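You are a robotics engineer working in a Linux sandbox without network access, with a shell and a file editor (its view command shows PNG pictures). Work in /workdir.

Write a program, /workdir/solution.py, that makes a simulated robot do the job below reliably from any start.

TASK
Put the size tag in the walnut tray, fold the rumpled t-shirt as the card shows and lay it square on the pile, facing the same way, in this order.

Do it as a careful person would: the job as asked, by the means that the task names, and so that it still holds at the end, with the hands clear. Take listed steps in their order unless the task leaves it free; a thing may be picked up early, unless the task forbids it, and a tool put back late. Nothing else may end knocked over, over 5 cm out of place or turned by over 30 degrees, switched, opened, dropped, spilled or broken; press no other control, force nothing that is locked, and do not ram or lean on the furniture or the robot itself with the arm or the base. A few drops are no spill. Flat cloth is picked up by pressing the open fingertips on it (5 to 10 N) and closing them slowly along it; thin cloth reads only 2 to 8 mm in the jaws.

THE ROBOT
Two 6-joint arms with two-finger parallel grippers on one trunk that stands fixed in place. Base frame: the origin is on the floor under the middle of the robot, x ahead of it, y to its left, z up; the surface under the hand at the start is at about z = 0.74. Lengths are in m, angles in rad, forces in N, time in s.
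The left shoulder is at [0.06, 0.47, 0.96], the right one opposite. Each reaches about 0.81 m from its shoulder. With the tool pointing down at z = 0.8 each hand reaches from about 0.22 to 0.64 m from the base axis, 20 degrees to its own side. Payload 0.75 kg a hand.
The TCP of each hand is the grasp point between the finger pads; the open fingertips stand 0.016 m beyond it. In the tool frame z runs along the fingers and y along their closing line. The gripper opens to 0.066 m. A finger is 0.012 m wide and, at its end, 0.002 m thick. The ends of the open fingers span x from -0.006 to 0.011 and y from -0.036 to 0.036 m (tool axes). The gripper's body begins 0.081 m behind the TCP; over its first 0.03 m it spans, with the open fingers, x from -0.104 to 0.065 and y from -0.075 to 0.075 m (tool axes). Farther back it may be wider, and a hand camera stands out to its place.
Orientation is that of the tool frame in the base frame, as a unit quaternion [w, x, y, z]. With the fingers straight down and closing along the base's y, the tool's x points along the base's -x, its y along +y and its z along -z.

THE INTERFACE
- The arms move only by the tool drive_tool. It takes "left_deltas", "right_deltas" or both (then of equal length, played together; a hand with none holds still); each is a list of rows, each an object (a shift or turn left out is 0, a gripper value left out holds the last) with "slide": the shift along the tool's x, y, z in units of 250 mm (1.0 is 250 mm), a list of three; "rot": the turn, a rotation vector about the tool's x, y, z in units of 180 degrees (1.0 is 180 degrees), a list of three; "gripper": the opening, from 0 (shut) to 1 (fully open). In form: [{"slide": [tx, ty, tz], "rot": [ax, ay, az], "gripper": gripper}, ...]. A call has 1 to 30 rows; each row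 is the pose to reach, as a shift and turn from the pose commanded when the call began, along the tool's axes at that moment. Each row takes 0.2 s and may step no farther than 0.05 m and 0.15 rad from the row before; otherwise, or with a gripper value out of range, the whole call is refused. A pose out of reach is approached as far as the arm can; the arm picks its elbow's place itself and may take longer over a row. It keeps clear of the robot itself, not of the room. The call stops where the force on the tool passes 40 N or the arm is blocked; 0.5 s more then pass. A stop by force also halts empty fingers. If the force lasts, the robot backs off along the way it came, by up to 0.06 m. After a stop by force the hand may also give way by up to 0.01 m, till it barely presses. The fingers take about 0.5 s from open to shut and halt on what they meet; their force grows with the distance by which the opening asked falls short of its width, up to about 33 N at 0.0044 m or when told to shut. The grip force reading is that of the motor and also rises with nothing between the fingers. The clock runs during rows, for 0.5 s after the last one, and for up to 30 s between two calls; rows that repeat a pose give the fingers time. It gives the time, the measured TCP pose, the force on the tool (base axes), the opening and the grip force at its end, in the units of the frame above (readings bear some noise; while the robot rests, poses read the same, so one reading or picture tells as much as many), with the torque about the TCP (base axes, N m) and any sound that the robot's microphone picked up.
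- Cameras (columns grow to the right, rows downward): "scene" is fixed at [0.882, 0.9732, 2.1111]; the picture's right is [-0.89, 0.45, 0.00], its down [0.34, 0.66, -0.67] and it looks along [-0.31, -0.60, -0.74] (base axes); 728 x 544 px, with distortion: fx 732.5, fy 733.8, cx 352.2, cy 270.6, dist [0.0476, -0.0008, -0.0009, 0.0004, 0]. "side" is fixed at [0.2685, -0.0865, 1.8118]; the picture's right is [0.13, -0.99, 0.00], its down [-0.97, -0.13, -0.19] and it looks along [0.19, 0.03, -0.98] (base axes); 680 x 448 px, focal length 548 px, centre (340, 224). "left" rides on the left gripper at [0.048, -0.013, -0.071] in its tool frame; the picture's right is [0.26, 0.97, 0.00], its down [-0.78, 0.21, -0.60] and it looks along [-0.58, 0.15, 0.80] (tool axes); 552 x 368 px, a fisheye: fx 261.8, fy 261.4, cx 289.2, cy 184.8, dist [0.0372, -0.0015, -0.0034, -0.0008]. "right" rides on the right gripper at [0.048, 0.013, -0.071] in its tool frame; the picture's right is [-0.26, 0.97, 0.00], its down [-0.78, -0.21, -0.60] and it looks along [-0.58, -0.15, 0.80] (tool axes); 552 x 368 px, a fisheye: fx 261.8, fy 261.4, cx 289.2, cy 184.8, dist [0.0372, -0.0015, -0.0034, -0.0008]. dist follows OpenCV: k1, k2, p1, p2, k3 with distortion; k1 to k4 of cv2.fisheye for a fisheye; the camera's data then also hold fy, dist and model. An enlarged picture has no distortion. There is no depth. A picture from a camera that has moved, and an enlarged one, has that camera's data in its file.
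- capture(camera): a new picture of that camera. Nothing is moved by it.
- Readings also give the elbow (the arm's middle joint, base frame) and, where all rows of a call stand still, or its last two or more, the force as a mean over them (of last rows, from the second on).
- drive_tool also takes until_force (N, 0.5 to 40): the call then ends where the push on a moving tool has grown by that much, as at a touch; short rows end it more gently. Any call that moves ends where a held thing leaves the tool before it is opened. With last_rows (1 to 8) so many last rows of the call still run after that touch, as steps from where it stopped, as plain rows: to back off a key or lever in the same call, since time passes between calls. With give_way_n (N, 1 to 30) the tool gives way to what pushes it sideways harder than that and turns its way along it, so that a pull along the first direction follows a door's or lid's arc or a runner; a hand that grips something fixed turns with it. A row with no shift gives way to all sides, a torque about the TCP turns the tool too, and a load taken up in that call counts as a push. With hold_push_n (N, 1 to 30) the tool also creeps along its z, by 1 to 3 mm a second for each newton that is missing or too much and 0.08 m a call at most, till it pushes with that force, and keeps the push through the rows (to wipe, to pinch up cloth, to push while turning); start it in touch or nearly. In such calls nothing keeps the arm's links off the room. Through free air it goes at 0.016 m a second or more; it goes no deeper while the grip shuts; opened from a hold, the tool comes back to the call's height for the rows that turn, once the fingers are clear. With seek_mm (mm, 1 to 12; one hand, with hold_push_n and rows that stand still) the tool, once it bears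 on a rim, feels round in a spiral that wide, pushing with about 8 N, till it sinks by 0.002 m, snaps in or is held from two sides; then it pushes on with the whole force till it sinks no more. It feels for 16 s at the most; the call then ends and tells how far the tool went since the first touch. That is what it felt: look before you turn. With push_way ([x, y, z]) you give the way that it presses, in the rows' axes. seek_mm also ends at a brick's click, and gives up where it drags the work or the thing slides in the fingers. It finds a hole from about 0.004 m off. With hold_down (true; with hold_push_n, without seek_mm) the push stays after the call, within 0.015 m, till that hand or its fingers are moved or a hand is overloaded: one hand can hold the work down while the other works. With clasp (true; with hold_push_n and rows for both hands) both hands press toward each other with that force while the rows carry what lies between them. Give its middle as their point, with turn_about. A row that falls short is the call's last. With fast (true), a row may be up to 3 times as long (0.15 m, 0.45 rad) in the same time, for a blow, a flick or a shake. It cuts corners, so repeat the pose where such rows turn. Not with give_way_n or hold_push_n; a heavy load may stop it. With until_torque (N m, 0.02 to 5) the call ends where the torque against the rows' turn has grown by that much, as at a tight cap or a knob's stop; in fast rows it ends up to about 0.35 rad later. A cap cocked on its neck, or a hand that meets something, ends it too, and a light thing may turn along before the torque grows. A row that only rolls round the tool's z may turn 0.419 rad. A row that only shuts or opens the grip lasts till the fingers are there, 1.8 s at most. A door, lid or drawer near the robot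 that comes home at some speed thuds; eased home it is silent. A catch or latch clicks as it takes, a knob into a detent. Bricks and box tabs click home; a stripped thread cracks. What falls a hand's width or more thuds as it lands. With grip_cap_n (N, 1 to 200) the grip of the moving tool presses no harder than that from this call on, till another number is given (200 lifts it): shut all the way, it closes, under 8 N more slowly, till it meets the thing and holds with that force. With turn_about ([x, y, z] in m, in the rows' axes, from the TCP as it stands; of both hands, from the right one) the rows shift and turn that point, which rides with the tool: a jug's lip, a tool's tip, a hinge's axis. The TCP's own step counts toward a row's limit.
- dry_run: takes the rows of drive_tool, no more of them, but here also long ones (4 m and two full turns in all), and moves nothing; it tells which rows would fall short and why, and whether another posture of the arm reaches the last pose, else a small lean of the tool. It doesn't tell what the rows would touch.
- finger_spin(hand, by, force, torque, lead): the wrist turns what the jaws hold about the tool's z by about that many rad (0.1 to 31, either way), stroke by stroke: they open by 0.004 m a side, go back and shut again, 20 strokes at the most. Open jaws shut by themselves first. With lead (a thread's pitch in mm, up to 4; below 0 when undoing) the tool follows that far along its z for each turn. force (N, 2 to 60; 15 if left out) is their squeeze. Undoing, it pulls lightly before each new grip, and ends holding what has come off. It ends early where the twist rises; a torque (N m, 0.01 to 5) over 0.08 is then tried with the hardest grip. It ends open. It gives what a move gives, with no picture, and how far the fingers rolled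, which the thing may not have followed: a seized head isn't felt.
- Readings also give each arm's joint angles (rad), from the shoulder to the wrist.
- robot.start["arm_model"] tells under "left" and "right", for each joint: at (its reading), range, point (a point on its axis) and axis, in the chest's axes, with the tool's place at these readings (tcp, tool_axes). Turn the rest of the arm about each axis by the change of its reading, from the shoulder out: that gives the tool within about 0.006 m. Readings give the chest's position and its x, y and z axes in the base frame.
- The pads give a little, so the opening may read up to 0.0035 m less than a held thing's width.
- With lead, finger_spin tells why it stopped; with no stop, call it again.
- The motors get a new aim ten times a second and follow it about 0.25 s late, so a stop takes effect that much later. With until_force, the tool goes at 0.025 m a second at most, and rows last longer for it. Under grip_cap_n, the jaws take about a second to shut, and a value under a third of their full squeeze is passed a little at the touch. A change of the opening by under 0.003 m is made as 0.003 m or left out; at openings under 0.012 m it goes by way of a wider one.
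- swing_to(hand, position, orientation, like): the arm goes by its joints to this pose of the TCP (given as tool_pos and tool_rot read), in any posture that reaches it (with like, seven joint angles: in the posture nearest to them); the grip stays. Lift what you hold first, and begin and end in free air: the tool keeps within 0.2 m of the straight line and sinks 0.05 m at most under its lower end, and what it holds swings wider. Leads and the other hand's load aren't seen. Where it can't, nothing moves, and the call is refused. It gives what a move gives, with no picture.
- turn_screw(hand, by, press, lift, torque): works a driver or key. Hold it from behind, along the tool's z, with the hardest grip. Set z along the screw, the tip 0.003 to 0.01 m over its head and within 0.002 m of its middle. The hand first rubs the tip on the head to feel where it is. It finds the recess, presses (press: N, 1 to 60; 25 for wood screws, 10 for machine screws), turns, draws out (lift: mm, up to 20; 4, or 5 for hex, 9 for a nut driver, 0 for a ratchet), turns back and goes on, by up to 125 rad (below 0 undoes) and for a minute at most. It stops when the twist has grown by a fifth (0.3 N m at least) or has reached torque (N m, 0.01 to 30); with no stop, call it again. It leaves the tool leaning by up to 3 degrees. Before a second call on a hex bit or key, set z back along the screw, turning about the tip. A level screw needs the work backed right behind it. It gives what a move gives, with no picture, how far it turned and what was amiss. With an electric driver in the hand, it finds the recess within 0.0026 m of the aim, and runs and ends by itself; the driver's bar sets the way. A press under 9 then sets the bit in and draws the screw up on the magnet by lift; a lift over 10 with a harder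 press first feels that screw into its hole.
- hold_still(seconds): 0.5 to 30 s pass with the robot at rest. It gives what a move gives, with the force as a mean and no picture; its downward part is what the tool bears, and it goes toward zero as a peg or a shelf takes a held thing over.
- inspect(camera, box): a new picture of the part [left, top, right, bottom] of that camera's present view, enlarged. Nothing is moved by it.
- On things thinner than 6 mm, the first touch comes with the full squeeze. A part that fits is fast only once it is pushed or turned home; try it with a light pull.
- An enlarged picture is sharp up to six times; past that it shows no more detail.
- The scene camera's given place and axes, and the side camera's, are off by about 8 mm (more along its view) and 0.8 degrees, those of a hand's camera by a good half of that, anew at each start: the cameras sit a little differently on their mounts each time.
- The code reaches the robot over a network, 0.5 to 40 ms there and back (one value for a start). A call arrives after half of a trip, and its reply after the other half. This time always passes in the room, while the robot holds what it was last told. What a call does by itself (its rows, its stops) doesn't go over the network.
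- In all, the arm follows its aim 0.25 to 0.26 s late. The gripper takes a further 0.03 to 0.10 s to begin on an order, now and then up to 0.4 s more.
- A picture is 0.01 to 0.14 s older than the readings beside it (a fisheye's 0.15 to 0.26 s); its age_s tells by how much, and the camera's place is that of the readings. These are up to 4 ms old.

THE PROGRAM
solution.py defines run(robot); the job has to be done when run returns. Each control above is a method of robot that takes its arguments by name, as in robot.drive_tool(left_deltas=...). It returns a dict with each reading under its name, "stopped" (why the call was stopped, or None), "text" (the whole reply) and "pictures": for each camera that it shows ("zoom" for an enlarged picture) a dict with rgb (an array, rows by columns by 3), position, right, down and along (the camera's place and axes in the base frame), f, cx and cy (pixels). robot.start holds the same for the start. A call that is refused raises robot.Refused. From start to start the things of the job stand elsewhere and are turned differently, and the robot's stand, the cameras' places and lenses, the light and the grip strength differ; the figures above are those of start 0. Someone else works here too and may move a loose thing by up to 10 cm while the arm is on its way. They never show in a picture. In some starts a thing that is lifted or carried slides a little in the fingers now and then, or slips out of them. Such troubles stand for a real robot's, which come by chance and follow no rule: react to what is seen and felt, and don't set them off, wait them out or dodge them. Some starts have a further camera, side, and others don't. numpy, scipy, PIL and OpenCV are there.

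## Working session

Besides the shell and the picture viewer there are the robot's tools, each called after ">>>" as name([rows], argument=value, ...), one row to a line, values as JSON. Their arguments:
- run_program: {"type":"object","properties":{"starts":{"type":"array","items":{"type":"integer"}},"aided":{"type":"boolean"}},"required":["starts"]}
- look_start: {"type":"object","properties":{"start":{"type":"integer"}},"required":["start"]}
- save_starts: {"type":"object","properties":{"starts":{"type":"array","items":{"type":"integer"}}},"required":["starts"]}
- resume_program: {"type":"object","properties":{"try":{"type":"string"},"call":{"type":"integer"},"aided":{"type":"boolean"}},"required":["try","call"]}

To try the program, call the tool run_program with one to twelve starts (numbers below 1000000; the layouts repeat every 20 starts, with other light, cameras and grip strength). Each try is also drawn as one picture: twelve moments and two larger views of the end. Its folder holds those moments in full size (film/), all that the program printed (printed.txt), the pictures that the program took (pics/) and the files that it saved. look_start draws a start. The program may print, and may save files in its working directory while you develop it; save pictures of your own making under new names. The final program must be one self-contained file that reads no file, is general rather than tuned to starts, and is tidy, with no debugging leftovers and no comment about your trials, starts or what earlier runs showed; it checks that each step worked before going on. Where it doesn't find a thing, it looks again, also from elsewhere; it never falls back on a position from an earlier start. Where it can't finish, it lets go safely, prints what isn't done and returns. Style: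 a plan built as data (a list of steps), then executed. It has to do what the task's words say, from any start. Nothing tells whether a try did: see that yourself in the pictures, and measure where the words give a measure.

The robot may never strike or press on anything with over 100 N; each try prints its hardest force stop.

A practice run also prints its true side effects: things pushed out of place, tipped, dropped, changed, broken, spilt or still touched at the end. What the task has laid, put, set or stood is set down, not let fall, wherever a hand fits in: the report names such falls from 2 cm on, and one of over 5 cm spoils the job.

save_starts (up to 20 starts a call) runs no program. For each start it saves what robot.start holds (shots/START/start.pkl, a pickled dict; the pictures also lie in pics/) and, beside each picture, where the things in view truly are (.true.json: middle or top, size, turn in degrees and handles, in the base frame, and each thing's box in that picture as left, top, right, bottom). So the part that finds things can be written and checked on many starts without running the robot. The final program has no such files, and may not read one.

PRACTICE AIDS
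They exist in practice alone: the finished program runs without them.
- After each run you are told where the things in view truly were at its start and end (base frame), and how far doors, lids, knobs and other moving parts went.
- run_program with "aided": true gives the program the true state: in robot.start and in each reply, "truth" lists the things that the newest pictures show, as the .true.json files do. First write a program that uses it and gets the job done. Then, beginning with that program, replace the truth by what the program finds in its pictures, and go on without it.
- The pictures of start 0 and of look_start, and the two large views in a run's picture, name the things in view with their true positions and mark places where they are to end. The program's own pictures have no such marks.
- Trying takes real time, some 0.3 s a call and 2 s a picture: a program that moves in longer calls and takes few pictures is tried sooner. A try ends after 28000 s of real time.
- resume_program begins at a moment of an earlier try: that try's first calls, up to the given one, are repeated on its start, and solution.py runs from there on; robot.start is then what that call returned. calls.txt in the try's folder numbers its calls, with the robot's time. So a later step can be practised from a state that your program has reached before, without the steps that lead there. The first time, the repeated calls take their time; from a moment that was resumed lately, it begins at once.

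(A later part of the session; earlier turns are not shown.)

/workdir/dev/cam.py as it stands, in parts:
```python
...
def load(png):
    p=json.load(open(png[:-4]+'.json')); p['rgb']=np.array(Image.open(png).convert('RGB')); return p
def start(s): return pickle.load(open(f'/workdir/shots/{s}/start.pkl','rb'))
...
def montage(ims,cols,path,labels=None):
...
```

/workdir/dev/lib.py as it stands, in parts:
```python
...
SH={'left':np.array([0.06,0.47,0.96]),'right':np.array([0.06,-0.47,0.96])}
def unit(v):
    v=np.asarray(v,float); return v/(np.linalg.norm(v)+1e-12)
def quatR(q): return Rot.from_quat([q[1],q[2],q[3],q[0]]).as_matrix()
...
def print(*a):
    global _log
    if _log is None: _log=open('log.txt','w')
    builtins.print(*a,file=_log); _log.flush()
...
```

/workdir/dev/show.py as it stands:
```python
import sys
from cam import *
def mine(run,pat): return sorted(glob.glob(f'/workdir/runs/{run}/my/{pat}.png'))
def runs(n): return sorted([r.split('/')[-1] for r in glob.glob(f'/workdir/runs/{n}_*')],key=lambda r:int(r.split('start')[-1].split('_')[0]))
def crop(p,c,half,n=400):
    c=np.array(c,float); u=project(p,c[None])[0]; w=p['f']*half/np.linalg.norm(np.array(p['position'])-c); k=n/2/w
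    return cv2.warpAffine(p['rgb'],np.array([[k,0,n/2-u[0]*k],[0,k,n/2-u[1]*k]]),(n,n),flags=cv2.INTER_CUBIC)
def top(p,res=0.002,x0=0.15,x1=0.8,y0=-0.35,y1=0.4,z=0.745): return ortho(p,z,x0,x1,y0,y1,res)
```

View /workdir/v/a.png

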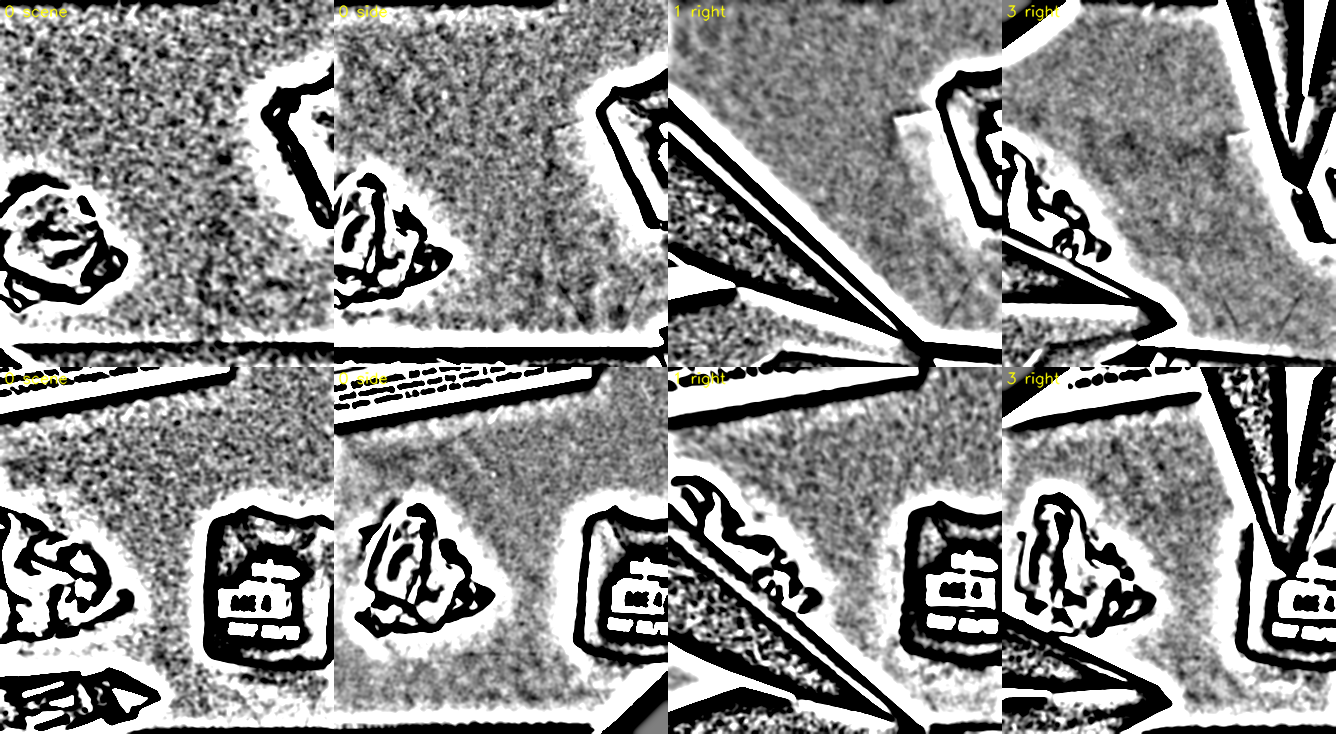

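```bash
cd /workdir/dev; cat > ba.py <<'EOF'
from show import *
from scipy.spatial.transform import Rotation as Rot
from scipy.optimize import least_squares
from scipy.sparse import lil_matrix
np.set_printoptions(precision=2,suppress=True,linewidth=200)
def rays(p,uv):
    K=np.array([[p['f'],0,p['cx']],[0,p.get('fy',p['f']),p['cy']],[0,0,1.]]); uv=np.asarray(uv,float).reshape(-1,1,2)
    if p.get('model')=='fisheye':
        a=(uv[:,0]-[p['cx'],p['cy']])/[p['f'],p['fy']]; td=np.hypot(*a.T)+1e-12; t=td.copy(); k=p['dist']
        for _ in range(10): t2=t*t; t=td/(1+t2*(k[0]+t2*(k[1]+t2*(k[2]+t2*k[3]))))
        d=np.c_[a/td[:,None]*np.sin(t)[:,None],np.cos(t)]
    else:
        n=cv2.undistortPoints(uv,K,np.array(p.get('dist',np.zeros(5)),float))[:,0]; d=np.c_[n,np.ones(len(n))]; d/=np.linalg.norm(d,axis=1)[:,None]
    return d@np.array([p['right'],p['down'],p['along']])
def feats(p,mask):
    g=cv2.cvtColor(p['rgb'],cv2.COLOR_RGB2GRAY); g=(255*(g/255.)**0.6).astype(np.uint8)
    kp,de=cv2.SIFT_create(1500,contrastThreshold=0.015).detectAndCompute(g,mask)
    de=np.sqrt(de/de.sum(1,keepdims=True))
    return rays(p,[k.pt for k in kp]),de
def load_run(r):
    D=pickle.load(open(f'/workdir/runs/{r}/data.pkl','rb')); I=[]
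    for h in ('left','right'):
        st=np.array([d['pics'][h]['rgb'].astype(np.float32).mean(2) for d in D]); fing=(np.percentile(st,80,axis=0)<95)
        fing[:100]=False
        mask=(~(cv2.dilate(fing.astype(np.uint8),np.ones((11,11)))>0)).astype(np.uint8)*255
        for k,d in enumerate(D):
            p=d['pics'][h]; ry,de=feats(p,mask)
            I.append(dict(h=h,k=k,p=p,ry=ry,de=de,o=np.array(p['position']),tcp=np.array(d['read'][h+'_tool_pos']),q=np.array(d['read'][h+'_joint angles']),truth=d['truth'][h],rot=d['read'][h+'_tool_rot']))
    return I
def matches(I):
    M=[]
    for a in range(len(I)):
        for b in range(a+1,len(I)):
            A,B=I[a],I[b]; S=A['de']@B['de'].T; j=S.argmax(1); s1=S.max(1); s2=np.partition(S,-2,axis=1)[:,-2]
            ok=(np.sqrt(2-2*s1+1e-6)<0.78*np.sqrt(2-2*s2+1e-6))&(S.argmax(0)[j]==np.arange(len(j)))
            i=np.nonzero(ok)[0]; j=j[ok]; t=B['o']-A['o']
            if np.linalg.norm(t)<0.03: continue
            t/=np.linalg.norm(t); n=np.cross(A['ry'][i],t); n/=np.linalg.norm(n,axis=1)[:,None]
            e=np.abs((n*B['ry'][j]).sum(1)); 
            for ii,jj in zip(i[e<0.12],j[e<0.12]): M.append((a,ii,b,jj))
    return M
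def tracks(I,M):
    par={}
    def f(x):
        while par.setdefault(x,x)!=x: par[x]=par[par[x]]; x=par[x]
        return x
    for a,i,b,j in M: par[f((a,i))]=f((b,j))
    T={}
    for x in list(par): T.setdefault(f(x),[]).append(x)
    out=[]
    for t in T.values():
        if len(t)<3 or len({a for a,_ in t})<len(t): continue
        A=np.zeros((3,3)); bb=np.zeros(3)
        for a,i in t: d=I[a]['ry'][i]; Pm=np.eye(3)-np.outer(d,d); A+=Pm; bb+=Pm@I[a]['o']
        if np.linalg.eigvalsh(A)[0]<0.01: continue
        X=np.linalg.solve(A,bb); c=[np.dot(I[a]['ry'][i],(X-I[a]['o'])/np.linalg.norm(X-I[a]['o'])) for a,i in t]
        if min(c)>np.cos(0.1) and 0.6<X[2]<1.1 and np.linalg.norm(X[:2])<1.2: out.append((X,t))
    return out
def adjust(I,T,sp=0.004):
    n=len(I); ia=np.array([a for _,t in T for a,_ in t]); ip=np.array([k for k,(_,t) in enumerate(T) for _ in t]); ry=np.array([I[a]['ry'][i] for _,t in T for a,i in t])
    O=np.array([x['o'] for x in I]); C=np.array([x['tcp'] for x in I])
    def res(x):
        w=x[:6*n].reshape(n,6); X=x[6*n:].reshape(-1,3); R=Rot.from_rotvec(w[:,:3]).as_matrix()
        o=C+np.einsum('nij,nj->ni',R,O-C)+w[:,3:]; d=X[ip]-o[ia]; d/=np.linalg.norm(d,axis=1)[:,None]
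        e=(d-np.einsum('nij,nj->ni',R[ia],ry))/0.002; m=np.linalg.norm(e,axis=1,keepdims=True)+1e-9
        e=e*np.sqrt(2*np.log1p(m*m/2))/m
        return np.r_[e.ravel(),(w/[0.06,0.06,0.06,sp,sp,sp]).ravel()]
    x=np.r_[np.zeros(6*n),np.ravel([X for X,_ in T])]; Sp=lil_matrix((3*len(ia)+6*n,len(x)))
    for k in range(len(ia)): Sp[3*k:3*k+3,6*ia[k]:6*ia[k]+6]=1; Sp[3*k:3*k+3,6*n+3*ip[k]:6*n+3*ip[k]+3]=1
    for k in range(6*n): Sp[3*len(ia)+k,k]=1
    from scipy.optimize._numdiff import approx_derivative,group_columns
    from scipy.sparse.linalg import spsolve
    import scipy.sparse as sps
    g=group_columns(Sp); lam=1e-4; r=res(x)
    for it in range(60):
        J=approx_derivative(res,x,method='2-point',abs_step=1e-7,sparsity=(Sp,g)); H=(J.T@J).tocsc(); 
        dx=spsolve(H+lam*sps.diags(H.diagonal()+1),-J.T@r); r2=res(x+dx)
        if r2@r2<r@r:
            done=r@r-r2@r2<0.05; x=x+dx; r=r2; lam/=5
            if done: break
        else: lam*=10
    return x[:6*n].reshape(n,6),x[6*n:].reshape(-1,3),np.bincount(ia,minlength=n),np.median(np.linalg.norm(r[:3*len(ia)].reshape(-1,3),axis=1))
if __name__=='__main__':
    for r in sys.argv[1:]:
        I=load_run(r); M=matches(I); T=tracks(I,M); w,X,cnt,med=adjust(I,T); print(r,len(M),len(T),med)
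        pickle.dump((w,X,cnt),open(f'/workdir/runs/{r}/ba.pkl','wb'))
        for k in range(13): print(k,*[f'| {cnt[a]:3d} {np.degrees(w[a,:3])} {w[a,3:]*1000}' for a in (k,k+13)])
EOF
time python3 ba.py 011_start0 011_start6 011_start27
```

```text
011_start0 7809 381 0.4269632187350888
0 |  69 [-1.02  1.57  1.8 ] [ 6.88 -1.05 -0.08] | 129 [-2.27 -0.48  5.59] [-3.5  -0.82  0.54]
1 |  10 [-1.84  1.1   1.64] [-0.27  0.98  0.59] |  49 [-0.04  1.56  4.19] [-1.24 -3.25  1.04]
2 |  19 [-0.43  1.35  1.28] [-1.61 -1.75  0.28] |  29 [-0.24  0.31  3.94] [-4.63 -0.58 -3.65]
3 |  37 [-0.22  1.82  1.12] [-0.52  2.04 -0.86] |  60 [0.01 0.39 4.18] [-0.96 -0.86 -0.9 ]
4 |  36 [0.32 2.69 1.6 ] [ 1.84  1.35 -2.08] |  72 [-0.26 -0.83  5.31] [-0.19 -1.11  1.34]
5 |  96 [0.68 2.39 2.87] [ 3.72  4.24 -3.48] | 136 [-0.83 -1.56  6.44] [0.51 2.2  2.98]
6 | 107 [-0.04  2.26  2.42] [ 4.36 -0.86 -3.06] | 127 [-1.4  -1.23  6.05] [-1.72 -0.71  2.64]
7 | 103 [-1.04  2.3   1.89] [11.94 -0.5  -1.02] |  92 [-3.36 -2.28  5.42] [-6.84  0.76  1.12]
8 |  61 [-0.76  2.44  2.53] [ 5.78 -5.52 -0.49] |  43 [-1.7  -1.05  6.2 ] [-4.27  0.73 -0.1 ]
9 |  10 [ 0.47 -0.84  2.56] [-1.69  1.75 -0.26] |  59 [-0.15  0.8   6.28] [-6.69 -0.6  -3.74]
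10 |  10 [-0.77  0.16  6.87] [1.26 2.78 1.54] |  73 [-1.13  0.56  6.45] [-4.36 -0.57  0.1 ]
11 |  83 [-0.33  1.96  1.53] [ 1.85 -3.08  3.62] | 106 [-0.88 -0.02  5.14] [-0.94 -1.78  0.77]
12 |  75 [-0.88  1.54  1.87] [ 6.34 -1.77  1.41] | 125 [-2.23 -0.47  5.6 ] [-3.13 -0.79  0.41]
011_start6 11452 505 0.4350040177049445
0 |  47 [ 1.61 -1.19 -1.1 ] [-1.12 -1.47 -5.8 ] | 196 [-0.39  0.77 -1.12] [-0.75  0.87 -1.44]
1 |  31 [ 1.04 -0.49 -1.06] [ 4.19 -1.46 -2.22] |  77 [-0.36  0.89 -1.18] [ 1.66  3.9  -1.86]
2 |  46 [ 1.09 -0.81 -1.08] [ 0.77  0.12 -0.2 ] | 101 [-0.57  0.66 -1.25] [ 2.71  1.51 -1.51]
3 |  54 [ 1.54 -1.   -1.13] [-0.7   0.16  1.47] | 108 [-0.71  0.47 -1.11] [ 4.04 -0.82 -0.7 ]
4 |  57 [ 2.16 -1.28 -1.2 ] [-0.26  1.46  1.14] | 124 [-0.87  0.32 -1.12] [ 5.43 -1.31  0.62]
5 | 104 [ 1.51 -0.56 -1.31] [-2.82  4.26  2.06] | 188 [-0.88  0.4  -1.18] [ 3.55 -3.36  1.88]
6 | 131 [ 1.74 -1.   -1.18] [-4.42  3.87  1.28] | 114 [-0.71  0.71 -1.12] [ 1.61 -4.4   1.99]
7 |  91 [ 1.64 -0.72 -1.24] [-7.28  4.37 -0.09] |  98 [-0.28  0.83 -0.8 ] [-0.66 -7.45 -0.16]
8 |  55 [ 1.86 -1.24 -1.07] [0.58 0.91 1.88] |  60 [-0.45  0.93 -1.06] [ 0.55 -1.5   2.  ]
9 |  11 [ 0.1   0.27 -1.73] [2.7  3.13 1.3 ] | 112 [-0.21  1.04 -0.99] [-1.36  0.19  0.94]
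10 |  25 [ 0.55 -0.52 -1.53] [-4.3  -1.13  1.16] | 113 [-0.26  1.03 -1.06] [-3.58 -0.43  0.18]
11 |  88 [ 1.46 -0.41 -1.23] [-0.38  0.3   2.33] | 199 [-0.55  0.69 -1.08] [ 1.05 -0.27 -1.07]
12 |  47 [ 1.6  -0.99 -1.  ] [-0.01 -2.66 -4.3 ] | 182 [-0.44  0.79 -1.13] [-0.75  0.92 -0.9 ]
011_start27 9015 439 0.49967776929941027
0 |  71 [-5.05  1.23  3.25] [-0.52 -2.93  0.61] |  87 [ 0.02 -0.35 -2.71] [-0.34 -0.61 -1.62]
1 |  79 [-4.22 -0.3   1.69] [ 1.08 -1.84 -2.65] |  58 [-1.2  -0.34 -3.  ] [ 1.19 -0.94 -1.5 ]
2 |  63 [-3.76  1.04  1.46] [1.95 1.15 0.68] |  57 [-1.46 -1.19 -2.95] [-0.17  0.08 -2.  ]
3 |  85 [-3.43  1.38  1.76] [-1.4   2.55 -0.43] |  66 [-1.5  -1.66 -3.02] [ 0.31  1.84 -1.52]
4 |  63 [-3.3   2.17  2.75] [-3.65  3.37  0.82] |  80 [-1.05 -1.29 -3.01] [2.12 2.61 0.34]
5 | 106 [-3.65  2.53  4.23] [-3.    3.8   0.76] |  92 [-0.25 -0.68 -2.8 ] [1.3  2.69 0.67]
6 | 142 [-4.18  1.97  3.81] [-2.11  2.8   3.57] | 112 [-0.46 -0.63 -2.77] [0.1  0.58 0.13]
7 |  95 [-5.11  1.61  3.98] [-0.2   6.23  4.85] |  78 [ 0.57  0.19 -2.04] [ 0.31 -1.25  0.54]
8 |  90 [-4.38  0.57  4.19] [1.65 2.18 2.38] |  59 [-0.8  -0.72 -2.63] [-0.54  0.62 -1.1 ]
9 |  23 [-2.59 -1.18  4.73] [ 1.72 -8.01  1.7 ] |  65 [-1.03  0.04 -2.3 ] [-2.07 -1.04  0.14]
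10 |  39 [-4.83  0.79  4.59] [ 2.68 -4.67  3.58] |  47 [-0.22 -0.28 -2.36] [-2.67 -0.89 -0.13]
11 | 110 [-4.39  1.38  2.64] [-0.82 -0.73  2.07] |  80 [-0.99 -1.   -2.96] [-1.25  0.23 -3.58]
12 |  70 [-5.01  1.27  3.2 ] [-0.33 -2.41  1.16] |  88 [-0.1  -0.43 -2.78] [-0.43  0.07 -2.37]
real	0m34.503s
user	0m38.041s
sys	0m1.483s
```

```bash
cd /workdir/dev; cat > ba2.py <<'EOF'
from ba import *
from lib import SH,quatR,unit
import builtins; print=builtins.print
import scipy.sparse as sps
def twists(h,tcp,R,elbow):
    """columns: (omega, v at tcp) per unit of each error"""
    Ssh=SH[h]; W=tcp-0.2*R[:,2]; n=unit(np.cross([0,0,1],W-Ssh)); fa=unit(W-elbow); wp=unit(np.cross(fa,R[:,2]))
    ax=[(np.array([0,0,1.]),Ssh),(n,Ssh),(n,elbow),(fa,W),(wp,W),(R[:,2],W)]
    J=np.array([np.r_[a,np.cross(a,tcp-p)] for a,p in ax]).T
    lev=[np.linalg.norm((tcp-Ssh)[:2]),np.cross(tcp-elbow,[0,0,-1])@n,np.cross(tcp-W,[0,0,-1])@fa,np.cross(tcp-W,[0,0,-1])@wp]
    return J,np.array(lev)
def prep(r):
    import os
    f=f'/workdir/runs/{r}/tr.pkl'
    if os.path.exists(f): return pickle.load(open(f,'rb'))
    I=load_run(r); T=tracks(I,matches(I)); D=pickle.load(open(f'/workdir/runs/{r}/data.pkl','rb'))
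    for x in I: x['elbow']=np.array(D[x['k']]['read'][x['h']+'_elbow']); x.pop('de')
    pickle.dump((I,T),open(f,'wb')); return I,T
def fit(I,T,sig,free=(0.003,0.001)):
    n=len(I); ia=np.array([a for _,t in T for a,_ in t]); ip=np.array([k for k,(_,t) in enumerate(T) for _ in t]); ry=np.array([I[a]['ry'][i] for _,t in T for a,i in t])
    O=np.array([x['o'] for x in I]); C=np.array([x['tcp'] for x in I]); m=len(sig); B=np.zeros((n,6,2*m))
    for a,x in enumerate(I):
        R=quatR(x['rot']); J,lev=twists(x['h'],x['tcp'],R,x['elbow']); Z=np.zeros((3,3))
        cols=np.c_[J,np.r_[R,Z],np.r_[Z,R],J[:,[1,2,3,4]]*lev]; o=m*(x['h']=='right'); B[a,:,o:o+m]=cols
    sg=np.r_[sig,sig]; fs=np.repeat(free,3); N=2*m+6*n
    def poses(x): return B@(x[:2*m]*sg)+x[2*m:N].reshape(n,6)*fs
    def raw(w,X):
        R=Rot.from_rotvec(w[:,:3]).as_matrix(); o=C+np.einsum('nij,nj->ni',R,O-C)+w[:,3:]; d=X[ip]-o[ia]; L=np.linalg.norm(d,axis=1); d/=L[:,None]
        return d,np.einsum('nij,nj->ni',R[ia],ry),L,o
    x=np.zeros(N); X=np.array([X for X,_ in T]); 
    def skew(v): z=np.zeros(len(v)); return np.stack([np.c_[z,-v[:,2],v[:,1]],np.c_[v[:,2],z,-v[:,0]],np.c_[-v[:,1],v[:,0],z]],1)
    G=np.zeros((n,6,N)); G[:,:,:2*m]=B*sg
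    for a in range(n): G[a,:,2*m+6*a:2*m+6*a+6]=np.diag(fs)
    G=sps.csr_matrix(G.reshape(6*n,N)); K=len(ia)
    for it in range(25):
        w=poses(x); d,rr,L,o=raw(w,X); e=d-rr; c=max(0.002,0.04*0.6**it); wt=1/np.sqrt(1+(e*e).sum(1)/(2*c*c))/max(c,0.002)
        P=(np.eye(3)-d[:,:,None]*d[:,None,:])/L[:,None,None]
        Jw=np.concatenate([P@skew(o[ia]-C[ia])+skew(rr),-P],2)*wt[:,None,None]; JX=P*wt[:,None,None]
        Jw=sps.bsr_matrix((Jw,ia,np.arange(K+1)),shape=(3*K,6*n)).tocsr()@G; JX=sps.bsr_matrix((JX,ip,np.arange(K+1)),shape=(3*K,3*len(X))).tocsr()
        J=sps.hstack([Jw,JX]).tocsr(); H=J.T@J+sps.diags(np.r_[np.ones(N),np.full(X.size,100.)]); g=J.T@(e*wt[:,None]).ravel(); g[:N]+=x
        dx=sps.linalg.spsolve(H.tocsc(),-g); x+=dx[:N]; X=X+dx[N:].reshape(-1,3)
    cost=(2*np.log1p((e*e).sum(1)/(2*0.002**2))).sum()
    return poses(x),X,(x[:2*m]*sg).reshape(2,m),x[2*m:].reshape(n,6)*fs,cost,x@x
if __name__=='__main__':
  import scipy.sparse.linalg
  for r in ['011_start0','011_start6','011_start27','011_start12','011_start33','011_start18']:
    I,T=prep(r); print(r,len(T))
    for name,sig in [('joints+mount',[0.03]*6+[0.008]*3+[0.0045]*3+[1e-6]*4),('tool only',[1e-6]*6+[0.05]*3+[0.006]*3+[1e-6]*4),('all',[0.02]*6+[0.05]*3+[0.0045]*3+[0.05]*4)]:
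        w,X,par,fr,cost,pr=fit(I,T,np.array(sig)); print(' ',name,'cost %.0f prior %.0f'%(cost,pr),'free rms deg',np.degrees(fr[:,:3].std(0)),'mm',fr[:,3:].std(0)*1000)
        if name!='tool only':
            for p in par: print('     q',np.degrees(p[:6]).round(1),'rot',np.degrees(p[6:9]).round(1),'mm',(p[9:12]*1000).round(1),'sag',np.degrees(p[12:]).round(1))
EOF
time python3 ba2.py
```

```text
011_start0 381
  joints+mount cost 1848 prior 42 free rms deg [0.0374 0.052  0.0446] mm [0.2781 0.2617 0.2842]
     q [ 1.3  0.1 -0.2 -3.8  1.1 -1.5] rot [ 0.2 -0.3 -0.1] mm [-4.9  5.6  9.9] sag [ 0. -0. -0. -0.]
     q [ 1.4  0.5 -0.3 -3.7  0.6 -5. ] rot [ 0.1  0.5 -0.4] mm [-1.3  0.2 -0.5] sag [-0. -0. -0. -0.]
  tool only cost 2177 prior 752 free rms deg [0.351  0.4041 0.52  ] mm [1.9776 1.6652 1.5538]
  all cost 1847 prior 46 free rms deg [0.0424 0.0435 0.0451] mm [0.2817 0.2626 0.2803]
     q [ 1.3 -0.1  0.  -3.7  0.9 -0.2] rot [ 0.2 -0.3 -1.4] mm [-5.   5.4  8.5] sag [ 0.3  0.3 -0.5 -1.9]
     q [ 1.4  0.7 -0.1 -3.7  0.4 -0.7] rot [ 0.1  0.5 -4.6] mm [-0.7  0.6 -0.9] sag [-0.3 -0.7 -0.1  0.3]
011_start6 505
  joints+mount cost 2928 prior 21 free rms deg [0.0457 0.043  0.0367] mm [0.3218 0.3115 0.2563]
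     q [-0.4  0.1  0.4  0.6 -0.2  0.3] rot [-0.2  0.3  0. ] mm [ 7.6  4.5 -5. ] sag [0. 0. 0. 0.]
     q [-0.4  0.4  0.  -0.1  1.3  0.2] rot [-0.1 -0.1  0. ] mm [-0.8 -3.5 -6.4] sag [ 0. -0.  0.  0.]
  tool only cost 2945 prior 82 free rms deg [0.134  0.1513 0.125 ] mm [0.7111 0.5311 0.4361]
  all cost 2926 prior 20 free rms deg [0.049  0.041  0.0407] mm [0.2823 0.2999 0.2278]
     q [-0.5 -0.2  0.1  0.6 -0.5  0. ] rot [-0.3  0.6  0.3] mm [ 6.5  4.7 -3.9] sag [ 0.3  2.1  0.1 -1.2]
     q [-0.5  0.4  0.2 -0.1  1.2  0. ] rot [-0.1 -0.1  0.2] mm [-0.7 -3.4 -5.9] sag [ 0.1 -0.6  0.1  0.9]
011_start27 439
  joints+mount cost 3103 prior 32 free rms deg [0.0491 0.0554 0.048 ] mm [0.2982 0.2825 0.2131]
     q [ 1.6  0.3 -0.4 -5.4 -1.2 -1.8] rot [-0.3  0.5 -0.1] mm [ 3.9  0.2 -3.8] sag [ 0. -0.  0. -0.]
     q [ 0.   0.2  0.4 -1.4 -0.5  2.5] rot [-0.3  0.3  0.2] mm [-0.5 -1.3 -0.4] sag [ 0. -0.  0. -0.]
  tool only cost 3463 prior 1354 free rms deg [0.3494 0.5715 0.805 ] mm [2.3166 1.8749 2.2915]
  all cost 3102 prior 41 free rms deg [0.0373 0.0482 0.0477] mm [0.292  0.2814 0.2133]
     q [ 1.6 -0.  -0.2 -5.3 -1.2 -0.3] rot [-0.4  0.6 -1.7] mm [ 4.   0.1 -5. ] sag [ 0.4 -0.9  0.  -0.2]
     q [ 0.1  0.   0.3 -1.4 -0.5  0.4] rot [-0.3  0.3  2.3] mm [-0.5 -1.4 -1.1] sag [ 0.1  0.2  0.3 -0.9]
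011_start12 484
  joints+mount cost 2825 prior 25 free rms deg [0.044  0.0482 0.0453] mm [0.255  0.3817 0.2819]
     q [ 0.1 -0.1  0.6  0.4  0.4  2.3] rot [-0.1  0.4  0.2] mm [ 2.5 -0.7  0.8] sag [-0. -0.  0. -0.]
     q [-0.8 -0.   0.3  3.5 -0.8 -3. ] rot [-0.2 -0.2 -0.2] mm [-3.5 -0.5 -0.3] sag [ 0. -0.  0. -0.]
  tool only cost 2920 prior 560 free rms deg [0.2424 0.3299 0.5021] mm [1.6984 1.3159 1.5441]
  all cost 2825 prior 26 free rms deg [0.0358 0.0366 0.0446] mm [0.2717 0.3681 0.3007]
     q [ 0.1 -0.2  0.6  0.4  0.3  0.3] rot [-0.2  0.4  2.1] mm [ 2.6 -0.9 -0.4] sag [ 0.1  0.2  0.2 -1.5]
     q [-0.8 -0.1  0.3  3.5 -0.7 -0.4] rot [-0.2 -0.3 -2.8] mm [-3.5 -0.5 -1.3] sag [ 0.1 -0.1  0.1 -1. ]
011_start33 443
  joints+mount cost 2399 prior 33 free rms deg [0.037  0.0468 0.0398] mm [0.3402 0.2781 0.3608]
     q [-2.3  0.2 -0.5  4.9 -2.2 -3.1] rot [ 0.2 -0.2 -0.2] mm [-1.7  3.3  0.1] sag [ 0. -0. -0. -0.]
     q [-0.3 -0.3  0.4 -0.1 -0.6  2.1] rot [0.  0.3 0.1] mm [-1.9 -0.6  5.4] sag [-0. -0. -0. -0.]
  tool only cost 2893 prior 982 free rms deg [0.4605 0.3706 0.613 ] mm [2.077  2.5394 1.4036]
  all cost 2397 prior 43 free rms deg [0.0465 0.0431 0.0419] mm [0.327  0.3136 0.3551]
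     q [-2.3 -0.1 -0.3  4.8 -2.  -0.5] rot [ 0.2 -0.2 -2.9] mm [-1.7  3.2 -0.8] sag [ 0.4 -0.8 -0.3  0. ]
     q [-0.2 -0.1  0.1 -0.1 -0.5  0.3] rot [0.  0.3 1.9] mm [-1.6 -0.8  4.9] sag [-0.3  0.1 -0.1 -0.3]
011_start18 417
  joints+mount cost 2207 prior 28 free rms deg [0.0551 0.0387 0.0579] mm [0.309  0.408  0.2142]
     q [-1.1  0.5 -0.6  1.9 -1.1 -2.7] rot [ 0.1  0.6 -0.2] mm [ 3.1 -0.8  1.3] sag [-0. -0.  0.  0.]
     q [ 0.4  0.4 -0.3 -2.5  0.4  0.2] rot [-0.4 -0.1  0. ] mm [ 4.3  4.8 -2.9] sag [-0. -0. -0. -0.]
  tool only cost 2359 prior 463 free rms deg [0.2438 0.2978 0.4413] mm [1.5404 1.3986 1.2266]
  all cost 2207 prior 29 free rms deg [0.0539 0.0332 0.0594] mm [0.3101 0.3871 0.2323]
     q [-1.1  0.6 -0.6  1.9 -1.  -0.4] rot [ 0.1  0.7 -2.5] mm [ 3.3 -0.9  1.3] sag [-0.1 -0.7  0.4  1.1]
     q [ 0.4  0.4 -0.3 -2.5  0.3  0. ] rot [-0.5 -0.2  0.2] mm [ 4.4  4.8 -3.2] sag [-0.  -0.  -0.2 -0.4]
real	1m17.783s
user	1m24.579s
sys	0m3.739s
```

```bash
cd /workdir/dev; python3 - <<'EOF'
from show import *
st=start(0); am=st['arm_model']['left']
print({k:(v if k!='joints' else None) for k,v in am.items()} if isinstance(am,dict) else am)
print(json.dumps(am,default=lambda a:np.round(a,4).tolist())[:1500])
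for s in (3,11,19):
    a=start(s)['arm_model']['left']; print(json.dumps(a,default=lambda a:np.round(a,4).tolist())[:420])
EOF
```

```text
{'at': [1.05208, 0.2433, 0.0, 1.26065, 0.00157, 1.65213, 1.04807], 'range': [[-3.05433, 3.05433], [-1.81514, 1.22173], [0.0, 0.0], [0.03491, 3.10669], [-3.05433, 3.05433], [-1.8326, 2.19911], [-3.05433, 3.05433]], 'point': [[0.06, 0.47, -0.0481], [0.06, 0.47, 0.0], [0.06, 0.47, 0.0], [0.1245, 0.357, 0.2768], [0.2234, 0.1837, 0.2901], [0.2729, 0.0971, 0.2968], [0.272, 0.0983, 0.1921]], 'axis': [[0.0, 0.0, -1.0], [0.8685, 0.4958, 0.0], [0.0, 0.0, 0.0], [0.8685, 0.4958, 0.0], [-0.4947, 0.8665, -0.0667], [0.8685, 0.4957, -0.0016], [0.0086, -0.0119, 0.9999]], 'slides': [False, False, False, False, False, False, False], 'tcp': [0.2712, 0.0995, 0.0971], 'tool_axes': [[-1.0, 0.0033, 0.0079], [0.0034, 0.9999, 0.0119], [-0.0078, 0.0119, -0.9999]]}
{"at": [1.05208, 0.2433, 0.0, 1.26065, 0.00157, 1.65213, 1.04807], "range": [[-3.05433, 3.05433], [-1.81514, 1.22173], [0.0, 0.0], [0.03491, 3.10669], [-3.05433, 3.05433], [-1.8326, 2.19911], [-3.05433, 3.05433]], "point": [[0.06, 0.47, -0.0481], [0.06, 0.47, 0.0], [0.06, 0.47, 0.0], [0.1245, 0.357, 0.2768], [0.2234, 0.1837, 0.2901], [0.2729, 0.0971, 0.2968], [0.272, 0.0983, 0.1921]], "axis": [[0.0, 0.0, -1.0], [0.8685, 0.4958, 0.0], [0.0, 0.0, 0.0], [0.8685, 0.4958, 0.0], [-0.4947, 0.8665, -0.0667], [0.8685, 0.4957, -0.0016], [0.0086, -0.0119, 0.9999]], "slides": [false, false, false, false, false, false, false], "tcp": [0.2712, 0.0995, 0.0971], "tool_axes": [[-1.0, 0.0033, 0.0079], [0.0034, 0.9999, 0.0119], [-0.0078, 0.0119, -0.9999]]}
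{"at": [0.72693, 0.1974, 0.0, 1.43204, -0.00017, 1.52856, 0.72414], "range": [[-3.05433, 3.05433], [-1.81514, 1.22173], [0.0, 0.0], [0.03491, 3.10669], [-3.05433, 3.05433], [-1.8326, 2.19911], [-3.05433, 3.05433]], "point": [[0.06, 0.47, -0.048], [0.06, 0.47, 0.0], [0.06, 0.47, 0.0], [0.1476, 0.3921, 0.2825], [0.2968, 0.2594, 0.2708], [0.3713, 0.1931, 0.2649], [0.3701, 0.1942, 0.1602]], "axis": [[0.0, 0.0, -1.0], [0.
{"at": [0.4934, 0.09774, 0.0, 1.59139, 0.00262, 1.46835, 0.49148], "range": [[-3.05433, 3.05433], [-1.81514, 1.22173], [0.0, 0.0], [0.03491, 3.10669], [-3.05433, 3.05433], [-1.8326, 2.19911], [-3.05433, 3.05433]], "point": [[0.06, 0.47, -0.048], [0.06, 0.47, 0.0], [0.06, 0.47, 0.0], [0.138, 0.4281, 0.2928], [0.3129, 0.334, 0.2692], [0.4003, 0.287, 0.2573], [0.3987, 0.2875, 0.1526]], "axis": [[0.0, 0.0, -1.0], [0.4737
{"at": [0.91769, 0.34086, 0.0, 1.26449, 0.00017, 1.55387, 0.91298], "range": [[-3.05433, 3.05433], [-1.81514, 1.22173], [0.0, 0.0], [0.03491, 3.10669], [-3.05433, 3.05433], [-1.8326, 2.19911], [-3.05433, 3.05433]], "point": [[0.06, 0.47, -0.048], [0.06, 0.47, 0.0], [0.06, 0.47, 0.0], [0.1551, 0.3458, 0.2628], [0.2765, 0.187, 0.2559], [0.3372, 0.1076, 0.2524], [0.3361, 0.1091, 0.1477]], "axis": [[0.0, 0.0, -1.0], [0.7
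```

```bash
mkdir -p /workdir/dev/parts; cd /workdir/dev/parts; cat > 10_geometry.py <<'EOF'
"""Puts the size tag in the tray, folds the t-shirt as the card shows and lays it on the pile.

The arms first calibrate themselves from their hand cameras. Every later step looks at the table
from above, acts on what it sees and checks the result.
"""
from itertools import combinations

import cv2
import numpy as np
from scipy import ndimage
from scipy.optimize import least_squares, minimize

HANDS = ("left", "right")
SIGN = {"left": 1, "right": -1}
TABLE = 0.74
UP = np.array([0.0, 0.0, 1.0])


class Failed(Exception):
    """A step can't be finished."""


# ---------------------------------------------------------------- geometry


def vec(*values):
    return np.array(values, float)


def unit(v):
    return np.asarray(v, float) / (np.linalg.norm(v, axis=-1, keepdims=True) + 1e-12)


def at(xy, z):
    return vec(xy[0], xy[1], z)


def heading(v):
    return float(np.arctan2(v[1], v[0]))


def way(angle):
    return vec(np.cos(angle), np.sin(angle))


def wrap(angle, period=2 * np.pi):
    return (angle + period / 2) % period - period / 2


def turn(rotvec):
    return cv2.Rodrigues(np.asarray(rotvec, float))[0]


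def rotvec_of(rot):
    w = vec(rot[2, 1] - rot[1, 2], rot[0, 2] - rot[2, 0], rot[1, 0] - rot[0, 1]) / 2
    if np.trace(rot) < 0:
        return cv2.Rodrigues(rot)[0].ravel()
    return unit(w) * np.arcsin(min(1.0, np.linalg.norm(w))) if np.trace(rot) > 2 else cv2.Rodrigues(rot)[0].ravel()


def from_quaternion(q):
    return turn(unit(q[1:]) * 2 * np.arctan2(np.linalg.norm(q[1:]), q[0]))


def pointing_down(yaw, lean=0.0, towards=None):
    """The tool with its fingers down and its front facing yaw, the fingers then leaned towards a heading."""
    towards = yaw if towards is None else towards
    return turn(lean * vec(np.sin(towards), -np.cos(towards), 0)) @ turn(UP * yaw) @ np.diag([-1.0, 1.0, -1.0])


class Arm:
    """One arm's kinematics, with the errors of its joint readings and of its camera's mount."""

    UPPER, FORE, HAND = 0.30594, 0.3, 0.2

    def __init__(self, hand):
        self.shoulder = vec(0.06, 0.47 * SIGN[hand], 0.96)
        self.errors = np.zeros(12)

    def bearing(self, pos):
        return heading(pos[:2] - self.shoulder[:2])

    def forward(self, q):
        waist = turn(UP * q[0])
        upper = waist @ turn([0, q[1], 0])
        fore = upper @ turn([0, q[2], 0])
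        rot = fore @ turn(UP * q[3]) @ turn([0, q[4], 0]) @ turn(UP * q[5])
        return self.shoulder + self.UPPER * upper[:, 2] + self.FORE * fore[:, 2] + self.HAND * rot[:, 2], rot

    def inverse(self, pos, rot):
        wrist = pos - self.HAND * rot[:, 2] - self.shoulder
        span = min(np.linalg.norm(wrist), self.UPPER + self.FORE - 1e-6)
        inner = np.arccos((span**2 + self.UPPER**2 - self.FORE**2) / (2 * span * self.UPPER))
        bend = np.arccos((span**2 - self.UPPER**2 - self.FORE**2) / (2 * self.UPPER * self.FORE))
        waist, upper = heading(wrist), np.arctan2(np.hypot(*wrist[:2]), wrist[2]) - inner
        m = (turn(UP * waist) @ turn([0, upper + bend, 0])).T @ rot
        pitch = np.arccos(np.clip(m[2, 2], -1, 1))
        return vec(waist, upper, bend, np.arctan2(m[1, 2], m[0, 2]), pitch, np.arctan2(m[2, 1], -m[2, 0]))

    def true_pose(self, pos, rot):
        return self.forward(self.inverse(pos, rot) + self.errors[:6])

    def pose_to_ask(self, pos, rot):
        return self.forward(self.inverse(pos, rot) - self.errors[:6])

    def reaches(self, pos, rot):
        q = self.inverse(pos, rot) - self.errors[:6]
        return q[1] < 1.385 and q[2] > 0.32 and abs(q[3]) < 2.0 and 0.25 < q[4] < 2.14 and abs(q[5]) < 2.95

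    def camera(self, view, errors=None):
        """The true place and axes (as rows) of the hand camera that took a view."""
        errors = self.errors if errors is None else errors
        pos, rot = self.forward(view.joints + errors[:6])
        return pos + rot @ (view.mount_place + errors[9:]), view.mount_axes @ (rot @ turn(errors[6:9])).T


EOF
cat > 20_views.py <<'EOF'
# ---------------------------------------------------------------- pictures


class View:
    """A picture from a hand's fisheye camera, with the arm's posture at that moment."""

    def __init__(self, hand, arm, picture, pos, rot):
        self.hand, self.arm, self.rgb = hand, arm, picture["rgb"]
        self.focal = vec(picture["f"], picture.get("fy", picture["f"]))
        self.centre = vec(picture["cx"], picture["cy"])
        self.lens = np.r_[np.asarray(picture["dist"], float)[3::-1], 1.0]
        self.joints = arm.inverse(pos, rot)
        self.mount_place = rot.T @ (np.asarray(picture["position"]) - pos)
        self.mount_axes = unit(np.array([picture["right"], picture["down"], picture["along"]])) @ rot

    def rays(self, pixels):
        """Directions in the camera's own axes."""
        spread = (np.reshape(pixels, (-1, 2)) - self.centre) / self.focal
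        angle = bent = np.linalg.norm(spread, axis=1)
        for _ in range(8):
            angle = bent / np.polyval(self.lens, angle**2)
        return np.c_[unit(spread) * np.sin(angle)[:, None], np.cos(angle)]

    def pixels(self, points):
        place, axes = self.arm.camera(self)
        local = (points - place) @ axes.T
        angle = np.minimum(np.arctan2(np.linalg.norm(local[..., :2], axis=-1), local[..., 2]), 1.5)
        return unit(local[..., :2]) * (angle * np.polyval(self.lens, angle**2))[..., None] * self.focal + self.centre


def clear_field(views):
    """The part of a hand camera's picture that the open fingers and the lens's rim leave free."""
    colourful = []
    for view in views:
        rgb = cv2.GaussianBlur(view.rgb, (0, 0), 1.5).astype(np.float32)
        bright = rgb.max(2) / np.percentile(rgb.max(2), 80)
        colourful.append((bright > 0.72) | ((np.ptp(rgb, axis=2) > 0.3 * rgb.max(2)) & (bright > 0.3)))
    hidden = ndimage.binary_opening(np.mean(colourful, 0) < 0.25, iterations=2)
    labels, _ = ndimage.label(hidden)
    rim = np.unique(np.r_[labels[-1], labels[:, 0], labels[:, -1]])
    hidden = ndimage.binary_dilation(np.isin(labels, rim[rim > 0]), iterations=6)
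    labels, _ = ndimage.label(~hidden)
    return labels == np.argmax(np.bincount(labels.ravel())[1:]) + 1


def matched_rays(views, fields):
    """Pairs of sight lines to the same spot: the two views' numbers and the two rays."""
    sift, found = cv2.SIFT_create(1200, contrastThreshold=0.015), []
    for view in views:
        grey = (255 * (cv2.cvtColor(view.rgb, cv2.COLOR_RGB2GRAY) / 255.0) ** 0.6).astype(np.uint8)
        spots, looks = sift.detectAndCompute(grey, fields[view.hand].astype(np.uint8))
        found.append((view.rays([s.pt for s in spots]), unit(np.sqrt(looks))) if len(spots) > 2 else None)
    pairs = []
    for a, b in combinations([i for i, f in enumerate(found) if f], 2):
        if np.linalg.norm(views[a].arm.camera(views[a])[0] - views[b].arm.camera(views[b])[0]) < 0.04:
            continue
        gaps = np.sqrt(np.maximum(2 - 2 * found[a][1] @ found[b][1].T, 0))
        best, two = gaps.argmin(1), np.partition(gaps, 1, axis=1)
        good = (two[:, 0] < 0.78 * two[:, 1]) & (gaps.argmin(0)[best] == np.arange(len(best)))
        pairs.append(np.c_[np.tile([a, b], (good.sum(), 1)), found[a][0][good], found[b][0][best[good]]])
    pairs = np.vstack(pairs)
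    return pairs[:, 0].astype(int), pairs[:, 1].astype(int), pairs[:, 2:5], pairs[:, 5:]


def calibrate(views, fields):
    """Sets the arms' errors so that matched sight lines meet; gives the spots where they do."""
    a, b, ray_a, ray_b = matched_rays(views, fields)
    spread = np.repeat([0.02, 0.008, 0.008, 0.05, 0.02, 0.04, 0.008, 0.0045], [1, 1, 1, 1, 1, 1, 3, 3])

    def lines(x):
        errors = dict(zip(HANDS, x.reshape(2, 12) * spread))
        places, axes = map(np.array, zip(*(v.arm.camera(v, errors[v.hand]) for v in views)))
        return places[a], np.einsum("ni,nij->nj", ray_a, axes[a]), places[b], np.einsum("ni,nij->nj", ray_b, axes[b])

    def miss(x):
        from_a, along_a, from_b, along_b = lines(x)
        base = unit(from_b - from_a)
        across_a, across_b = np.cross(base, along_a), np.cross(base, along_b)
        return (across_a * along_b).sum(1) / np.sqrt((across_a**2 + across_b**2).sum(1) + 1e-4)

    def residuals(x, scale):
        m = miss(x) / scale
        return np.r_[0.5 * np.sign(m) * np.sqrt(np.log1p(m * m)), x]

    x = np.zeros(24)
    for gate, scale in ((0.12, 0.02), (0.04, 0.006), (0.012, 0.002)):
        keep = np.abs(miss(x)) < gate
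        a, b, ray_a, ray_b = a[keep], b[keep], ray_a[keep], ray_b[keep]
        x = least_squares(residuals, x, args=(scale,), max_nfev=15, ftol=1e-4).x
    for view in views:
        view.arm.errors = x.reshape(2, 12)[HANDS.index(view.hand)] * spread
    from_a, along_a, from_b, along_b = lines(x)
    normal = np.cross(along_a, along_b)
    depth = (np.cross(from_b - from_a, along_b) * normal).sum(1) / ((normal**2).sum(1) + 1e-9)
    good = (np.abs(miss(x)) < 0.003) & (np.linalg.norm(normal, axis=1) > 0.2) & (depth > 0.05)
    return (from_a + depth[:, None] * along_a)[good]


EOF
cd ..; cat > build.py <<'EOF'
import glob
src=''.join(open(f).read() for f in sorted(glob.glob('/workdir/dev/parts/*.py')))
open('/workdir/dev/core.py','w').write(src.rstrip('\n')+'\n')
EOF
python3 build.py; cat > t_cal.py <<'EOF'
import core as C, pickle, numpy as np, cv2, time, sys
from cam import montage
np.set_printoptions(precision=2,suppress=True,linewidth=200)
def views_of(r,ks=None):
    D=pickle.load(open(f'/workdir/runs/{r}/data.pkl','rb')); arms={h:C.Arm(h) for h in C.HANDS}; V=[]; T={}
    for k,d in enumerate(D):
        for h in C.HANDS:
            for t in (d['truth'][h]['things'] if isinstance(d['truth'][h],dict) else d['truth'][h]):
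                if 'top' not in t: T[t['name'] if not t['name'].startswith('folded') else 'top' if t['centre'][2]>0.76 else 'bottom']=t
            if ks is None or k in ks: V.append(C.View(h,arms[h],d['pics'][h],np.array(d['read'][h+'_tool_pos']),C.from_quaternion(np.array(d['read'][h+'_tool_rot']))))
    return arms,V,T
def rect(t,z):
    a=np.radians(t['yaw']); u=np.array([np.cos(a),np.sin(a)]); v=np.array([-u[1],u[0]]); c=np.array(t['centre'][:2]); s=t['size']
    return np.array([[*(c+i*s[0]/2*u+j*s[1]/2*v),z] for i,j in((1,1),(1,-1),(-1,-1),(-1,1))])
def patch(v,c,z,half,n=160):
    g=np.linspace(half,-half,n); X,Y=np.meshgrid(c[0]+g,c[1]+g,indexing='ij'); uv=v.pixels(np.dstack([X,Y,X*0+z])).astype(np.float32)
    return cv2.remap(v.rgb,uv[...,0],uv[...,1],cv2.INTER_CUBIC),lambda P:np.c_[(c[1]+half-P[:,1]),(c[0]+half-P[:,0])]/(2*half)*(n-1)
if __name__=='__main__':
  ims=[]
  for r in ['011_start0','011_start6','011_start27','011_start12','011_start33','011_start18']:
    arms,V,T=views_of(r); t0=time.time(); F={h:C.clear_field([v for v in V if v.hand==h]) for h in C.HANDS}; X=C.calibrate(V,F)
    print(r,len(X),round(time.time()-t0,1))
    for h in C.HANDS: e=arms[h].errors; print('   ',np.degrees(e[:9]).round(1),(e[9:]*1000).round(1))
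    tag=T['size tag']; m=np.linalg.norm(X[:,:2]-tag['centre'][:2],axis=1)<0.02; print('    tag z',np.median(X[m,2]).round(4),m.sum())
    ims.append(cv2.resize(np.where(F['left'][...,None],V[6].rgb,V[6].rgb//2+np.uint8([100,0,0])),(240,160))[:,40:200])
    oc=np.array(T['rumpled green t-shirt']['own_corners'])
    for v,c,z,half,P in [(V[1],tag['centre'],0.8,0.07,rect(tag,0.8)),(V[7],tag['centre'],0.8,0.07,rect(tag,0.8)),(V[21],tag['centre'],0.8,0.07,rect(tag,0.8)),(V[2],T['walnut tray']['centre'],0.762,0.1,rect(T['walnut tray'],0)),(V[6],T['walnut tray']['centre'],0.762,0.1,rect(T['walnut tray'],0)),(V[8],oc[1],0.745,0.05,oc[1:2]),(V[10],oc[1],0.745,0.05,oc[1:2])]:
        im,f=patch(v,c,z,half); q=f(P)
        for p in q: cv2.circle(im,tuple(np.round(p).astype(int).tolist()),2,(255,0,255),-1)
        ims.append(im)
  montage(ims,8,'../v/a.png')
EOF
python3 t_cal.py
```

```text
011_start0 4167 9.2
    [ 1.2  0.3 -0.2 -3.7  0.9 -1.5  0.2 -0.3 -0.1] [-5.7  6.3 11.8]
    [ 1.2  0.4  0.3 -3.8 -0.1 -5.2  0.1  0.6 -0.2] [-1.5  1.  -0.1]
    tag z 0.7957 65
011_start6 6347 9.9
    [-0.4  0.3  0.2  0.5  0.1  0.4 -0.2  0.3 -0. ] [ 8.   4.2 -6.6]
    [-0.3  0.3  0.2 -0.2  1.   0.2 -0.1 -0.1  0. ] [-0.4 -4.  -5.1]
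    tag z 0.7969 274
011_start27 4518 8.9
    [ 1.4  0.3 -0.2 -5.4 -1.7 -1.9 -0.4  0.7 -0.1] [ 3.2  1.2 -2.6]
    [-0.2  0.4  0.2 -1.2 -0.4  2.6 -0.3  0.3  0.1] [-1.3 -1.6 -0.6]
    tag z 0.7941 69
011_start12 3424 8.9
    [ 0.3  0.1  0.2  0.5  0.5  2.4 -0.1  0.5  0.1] [ 0.9 -0.9  0.5]
    [-0.9 -0.   0.2  3.5 -0.7 -3.2 -0.1 -0.2 -0.1] [-3.  -1.   0.7]
    tag z 0.7982 172
011_start33 6241 9.6
    [-2.4  0.4 -0.2  5.  -2.8 -3.2  0.  -0.1 -0.2] [-3.3  3.5  3. ]
    [-0.5 -0.2  0.3 -0.  -0.6  2.1  0.1  0.3  0.1] [-2.8 -0.3  5.3]
    tag z 0.7996 295
011_start18 4761 8.5
    [-0.9  0.2  0.   1.7 -1.4 -2.8  0.1  0.6 -0.1] [ 3.  -0.8  1.1]
    [ 0.6  0.5 -0.4 -2.6  0.3  0.3 -0.5 -0.1 -0. ] [ 4.4  4.  -2.4]
    tag z 0.796 131
```

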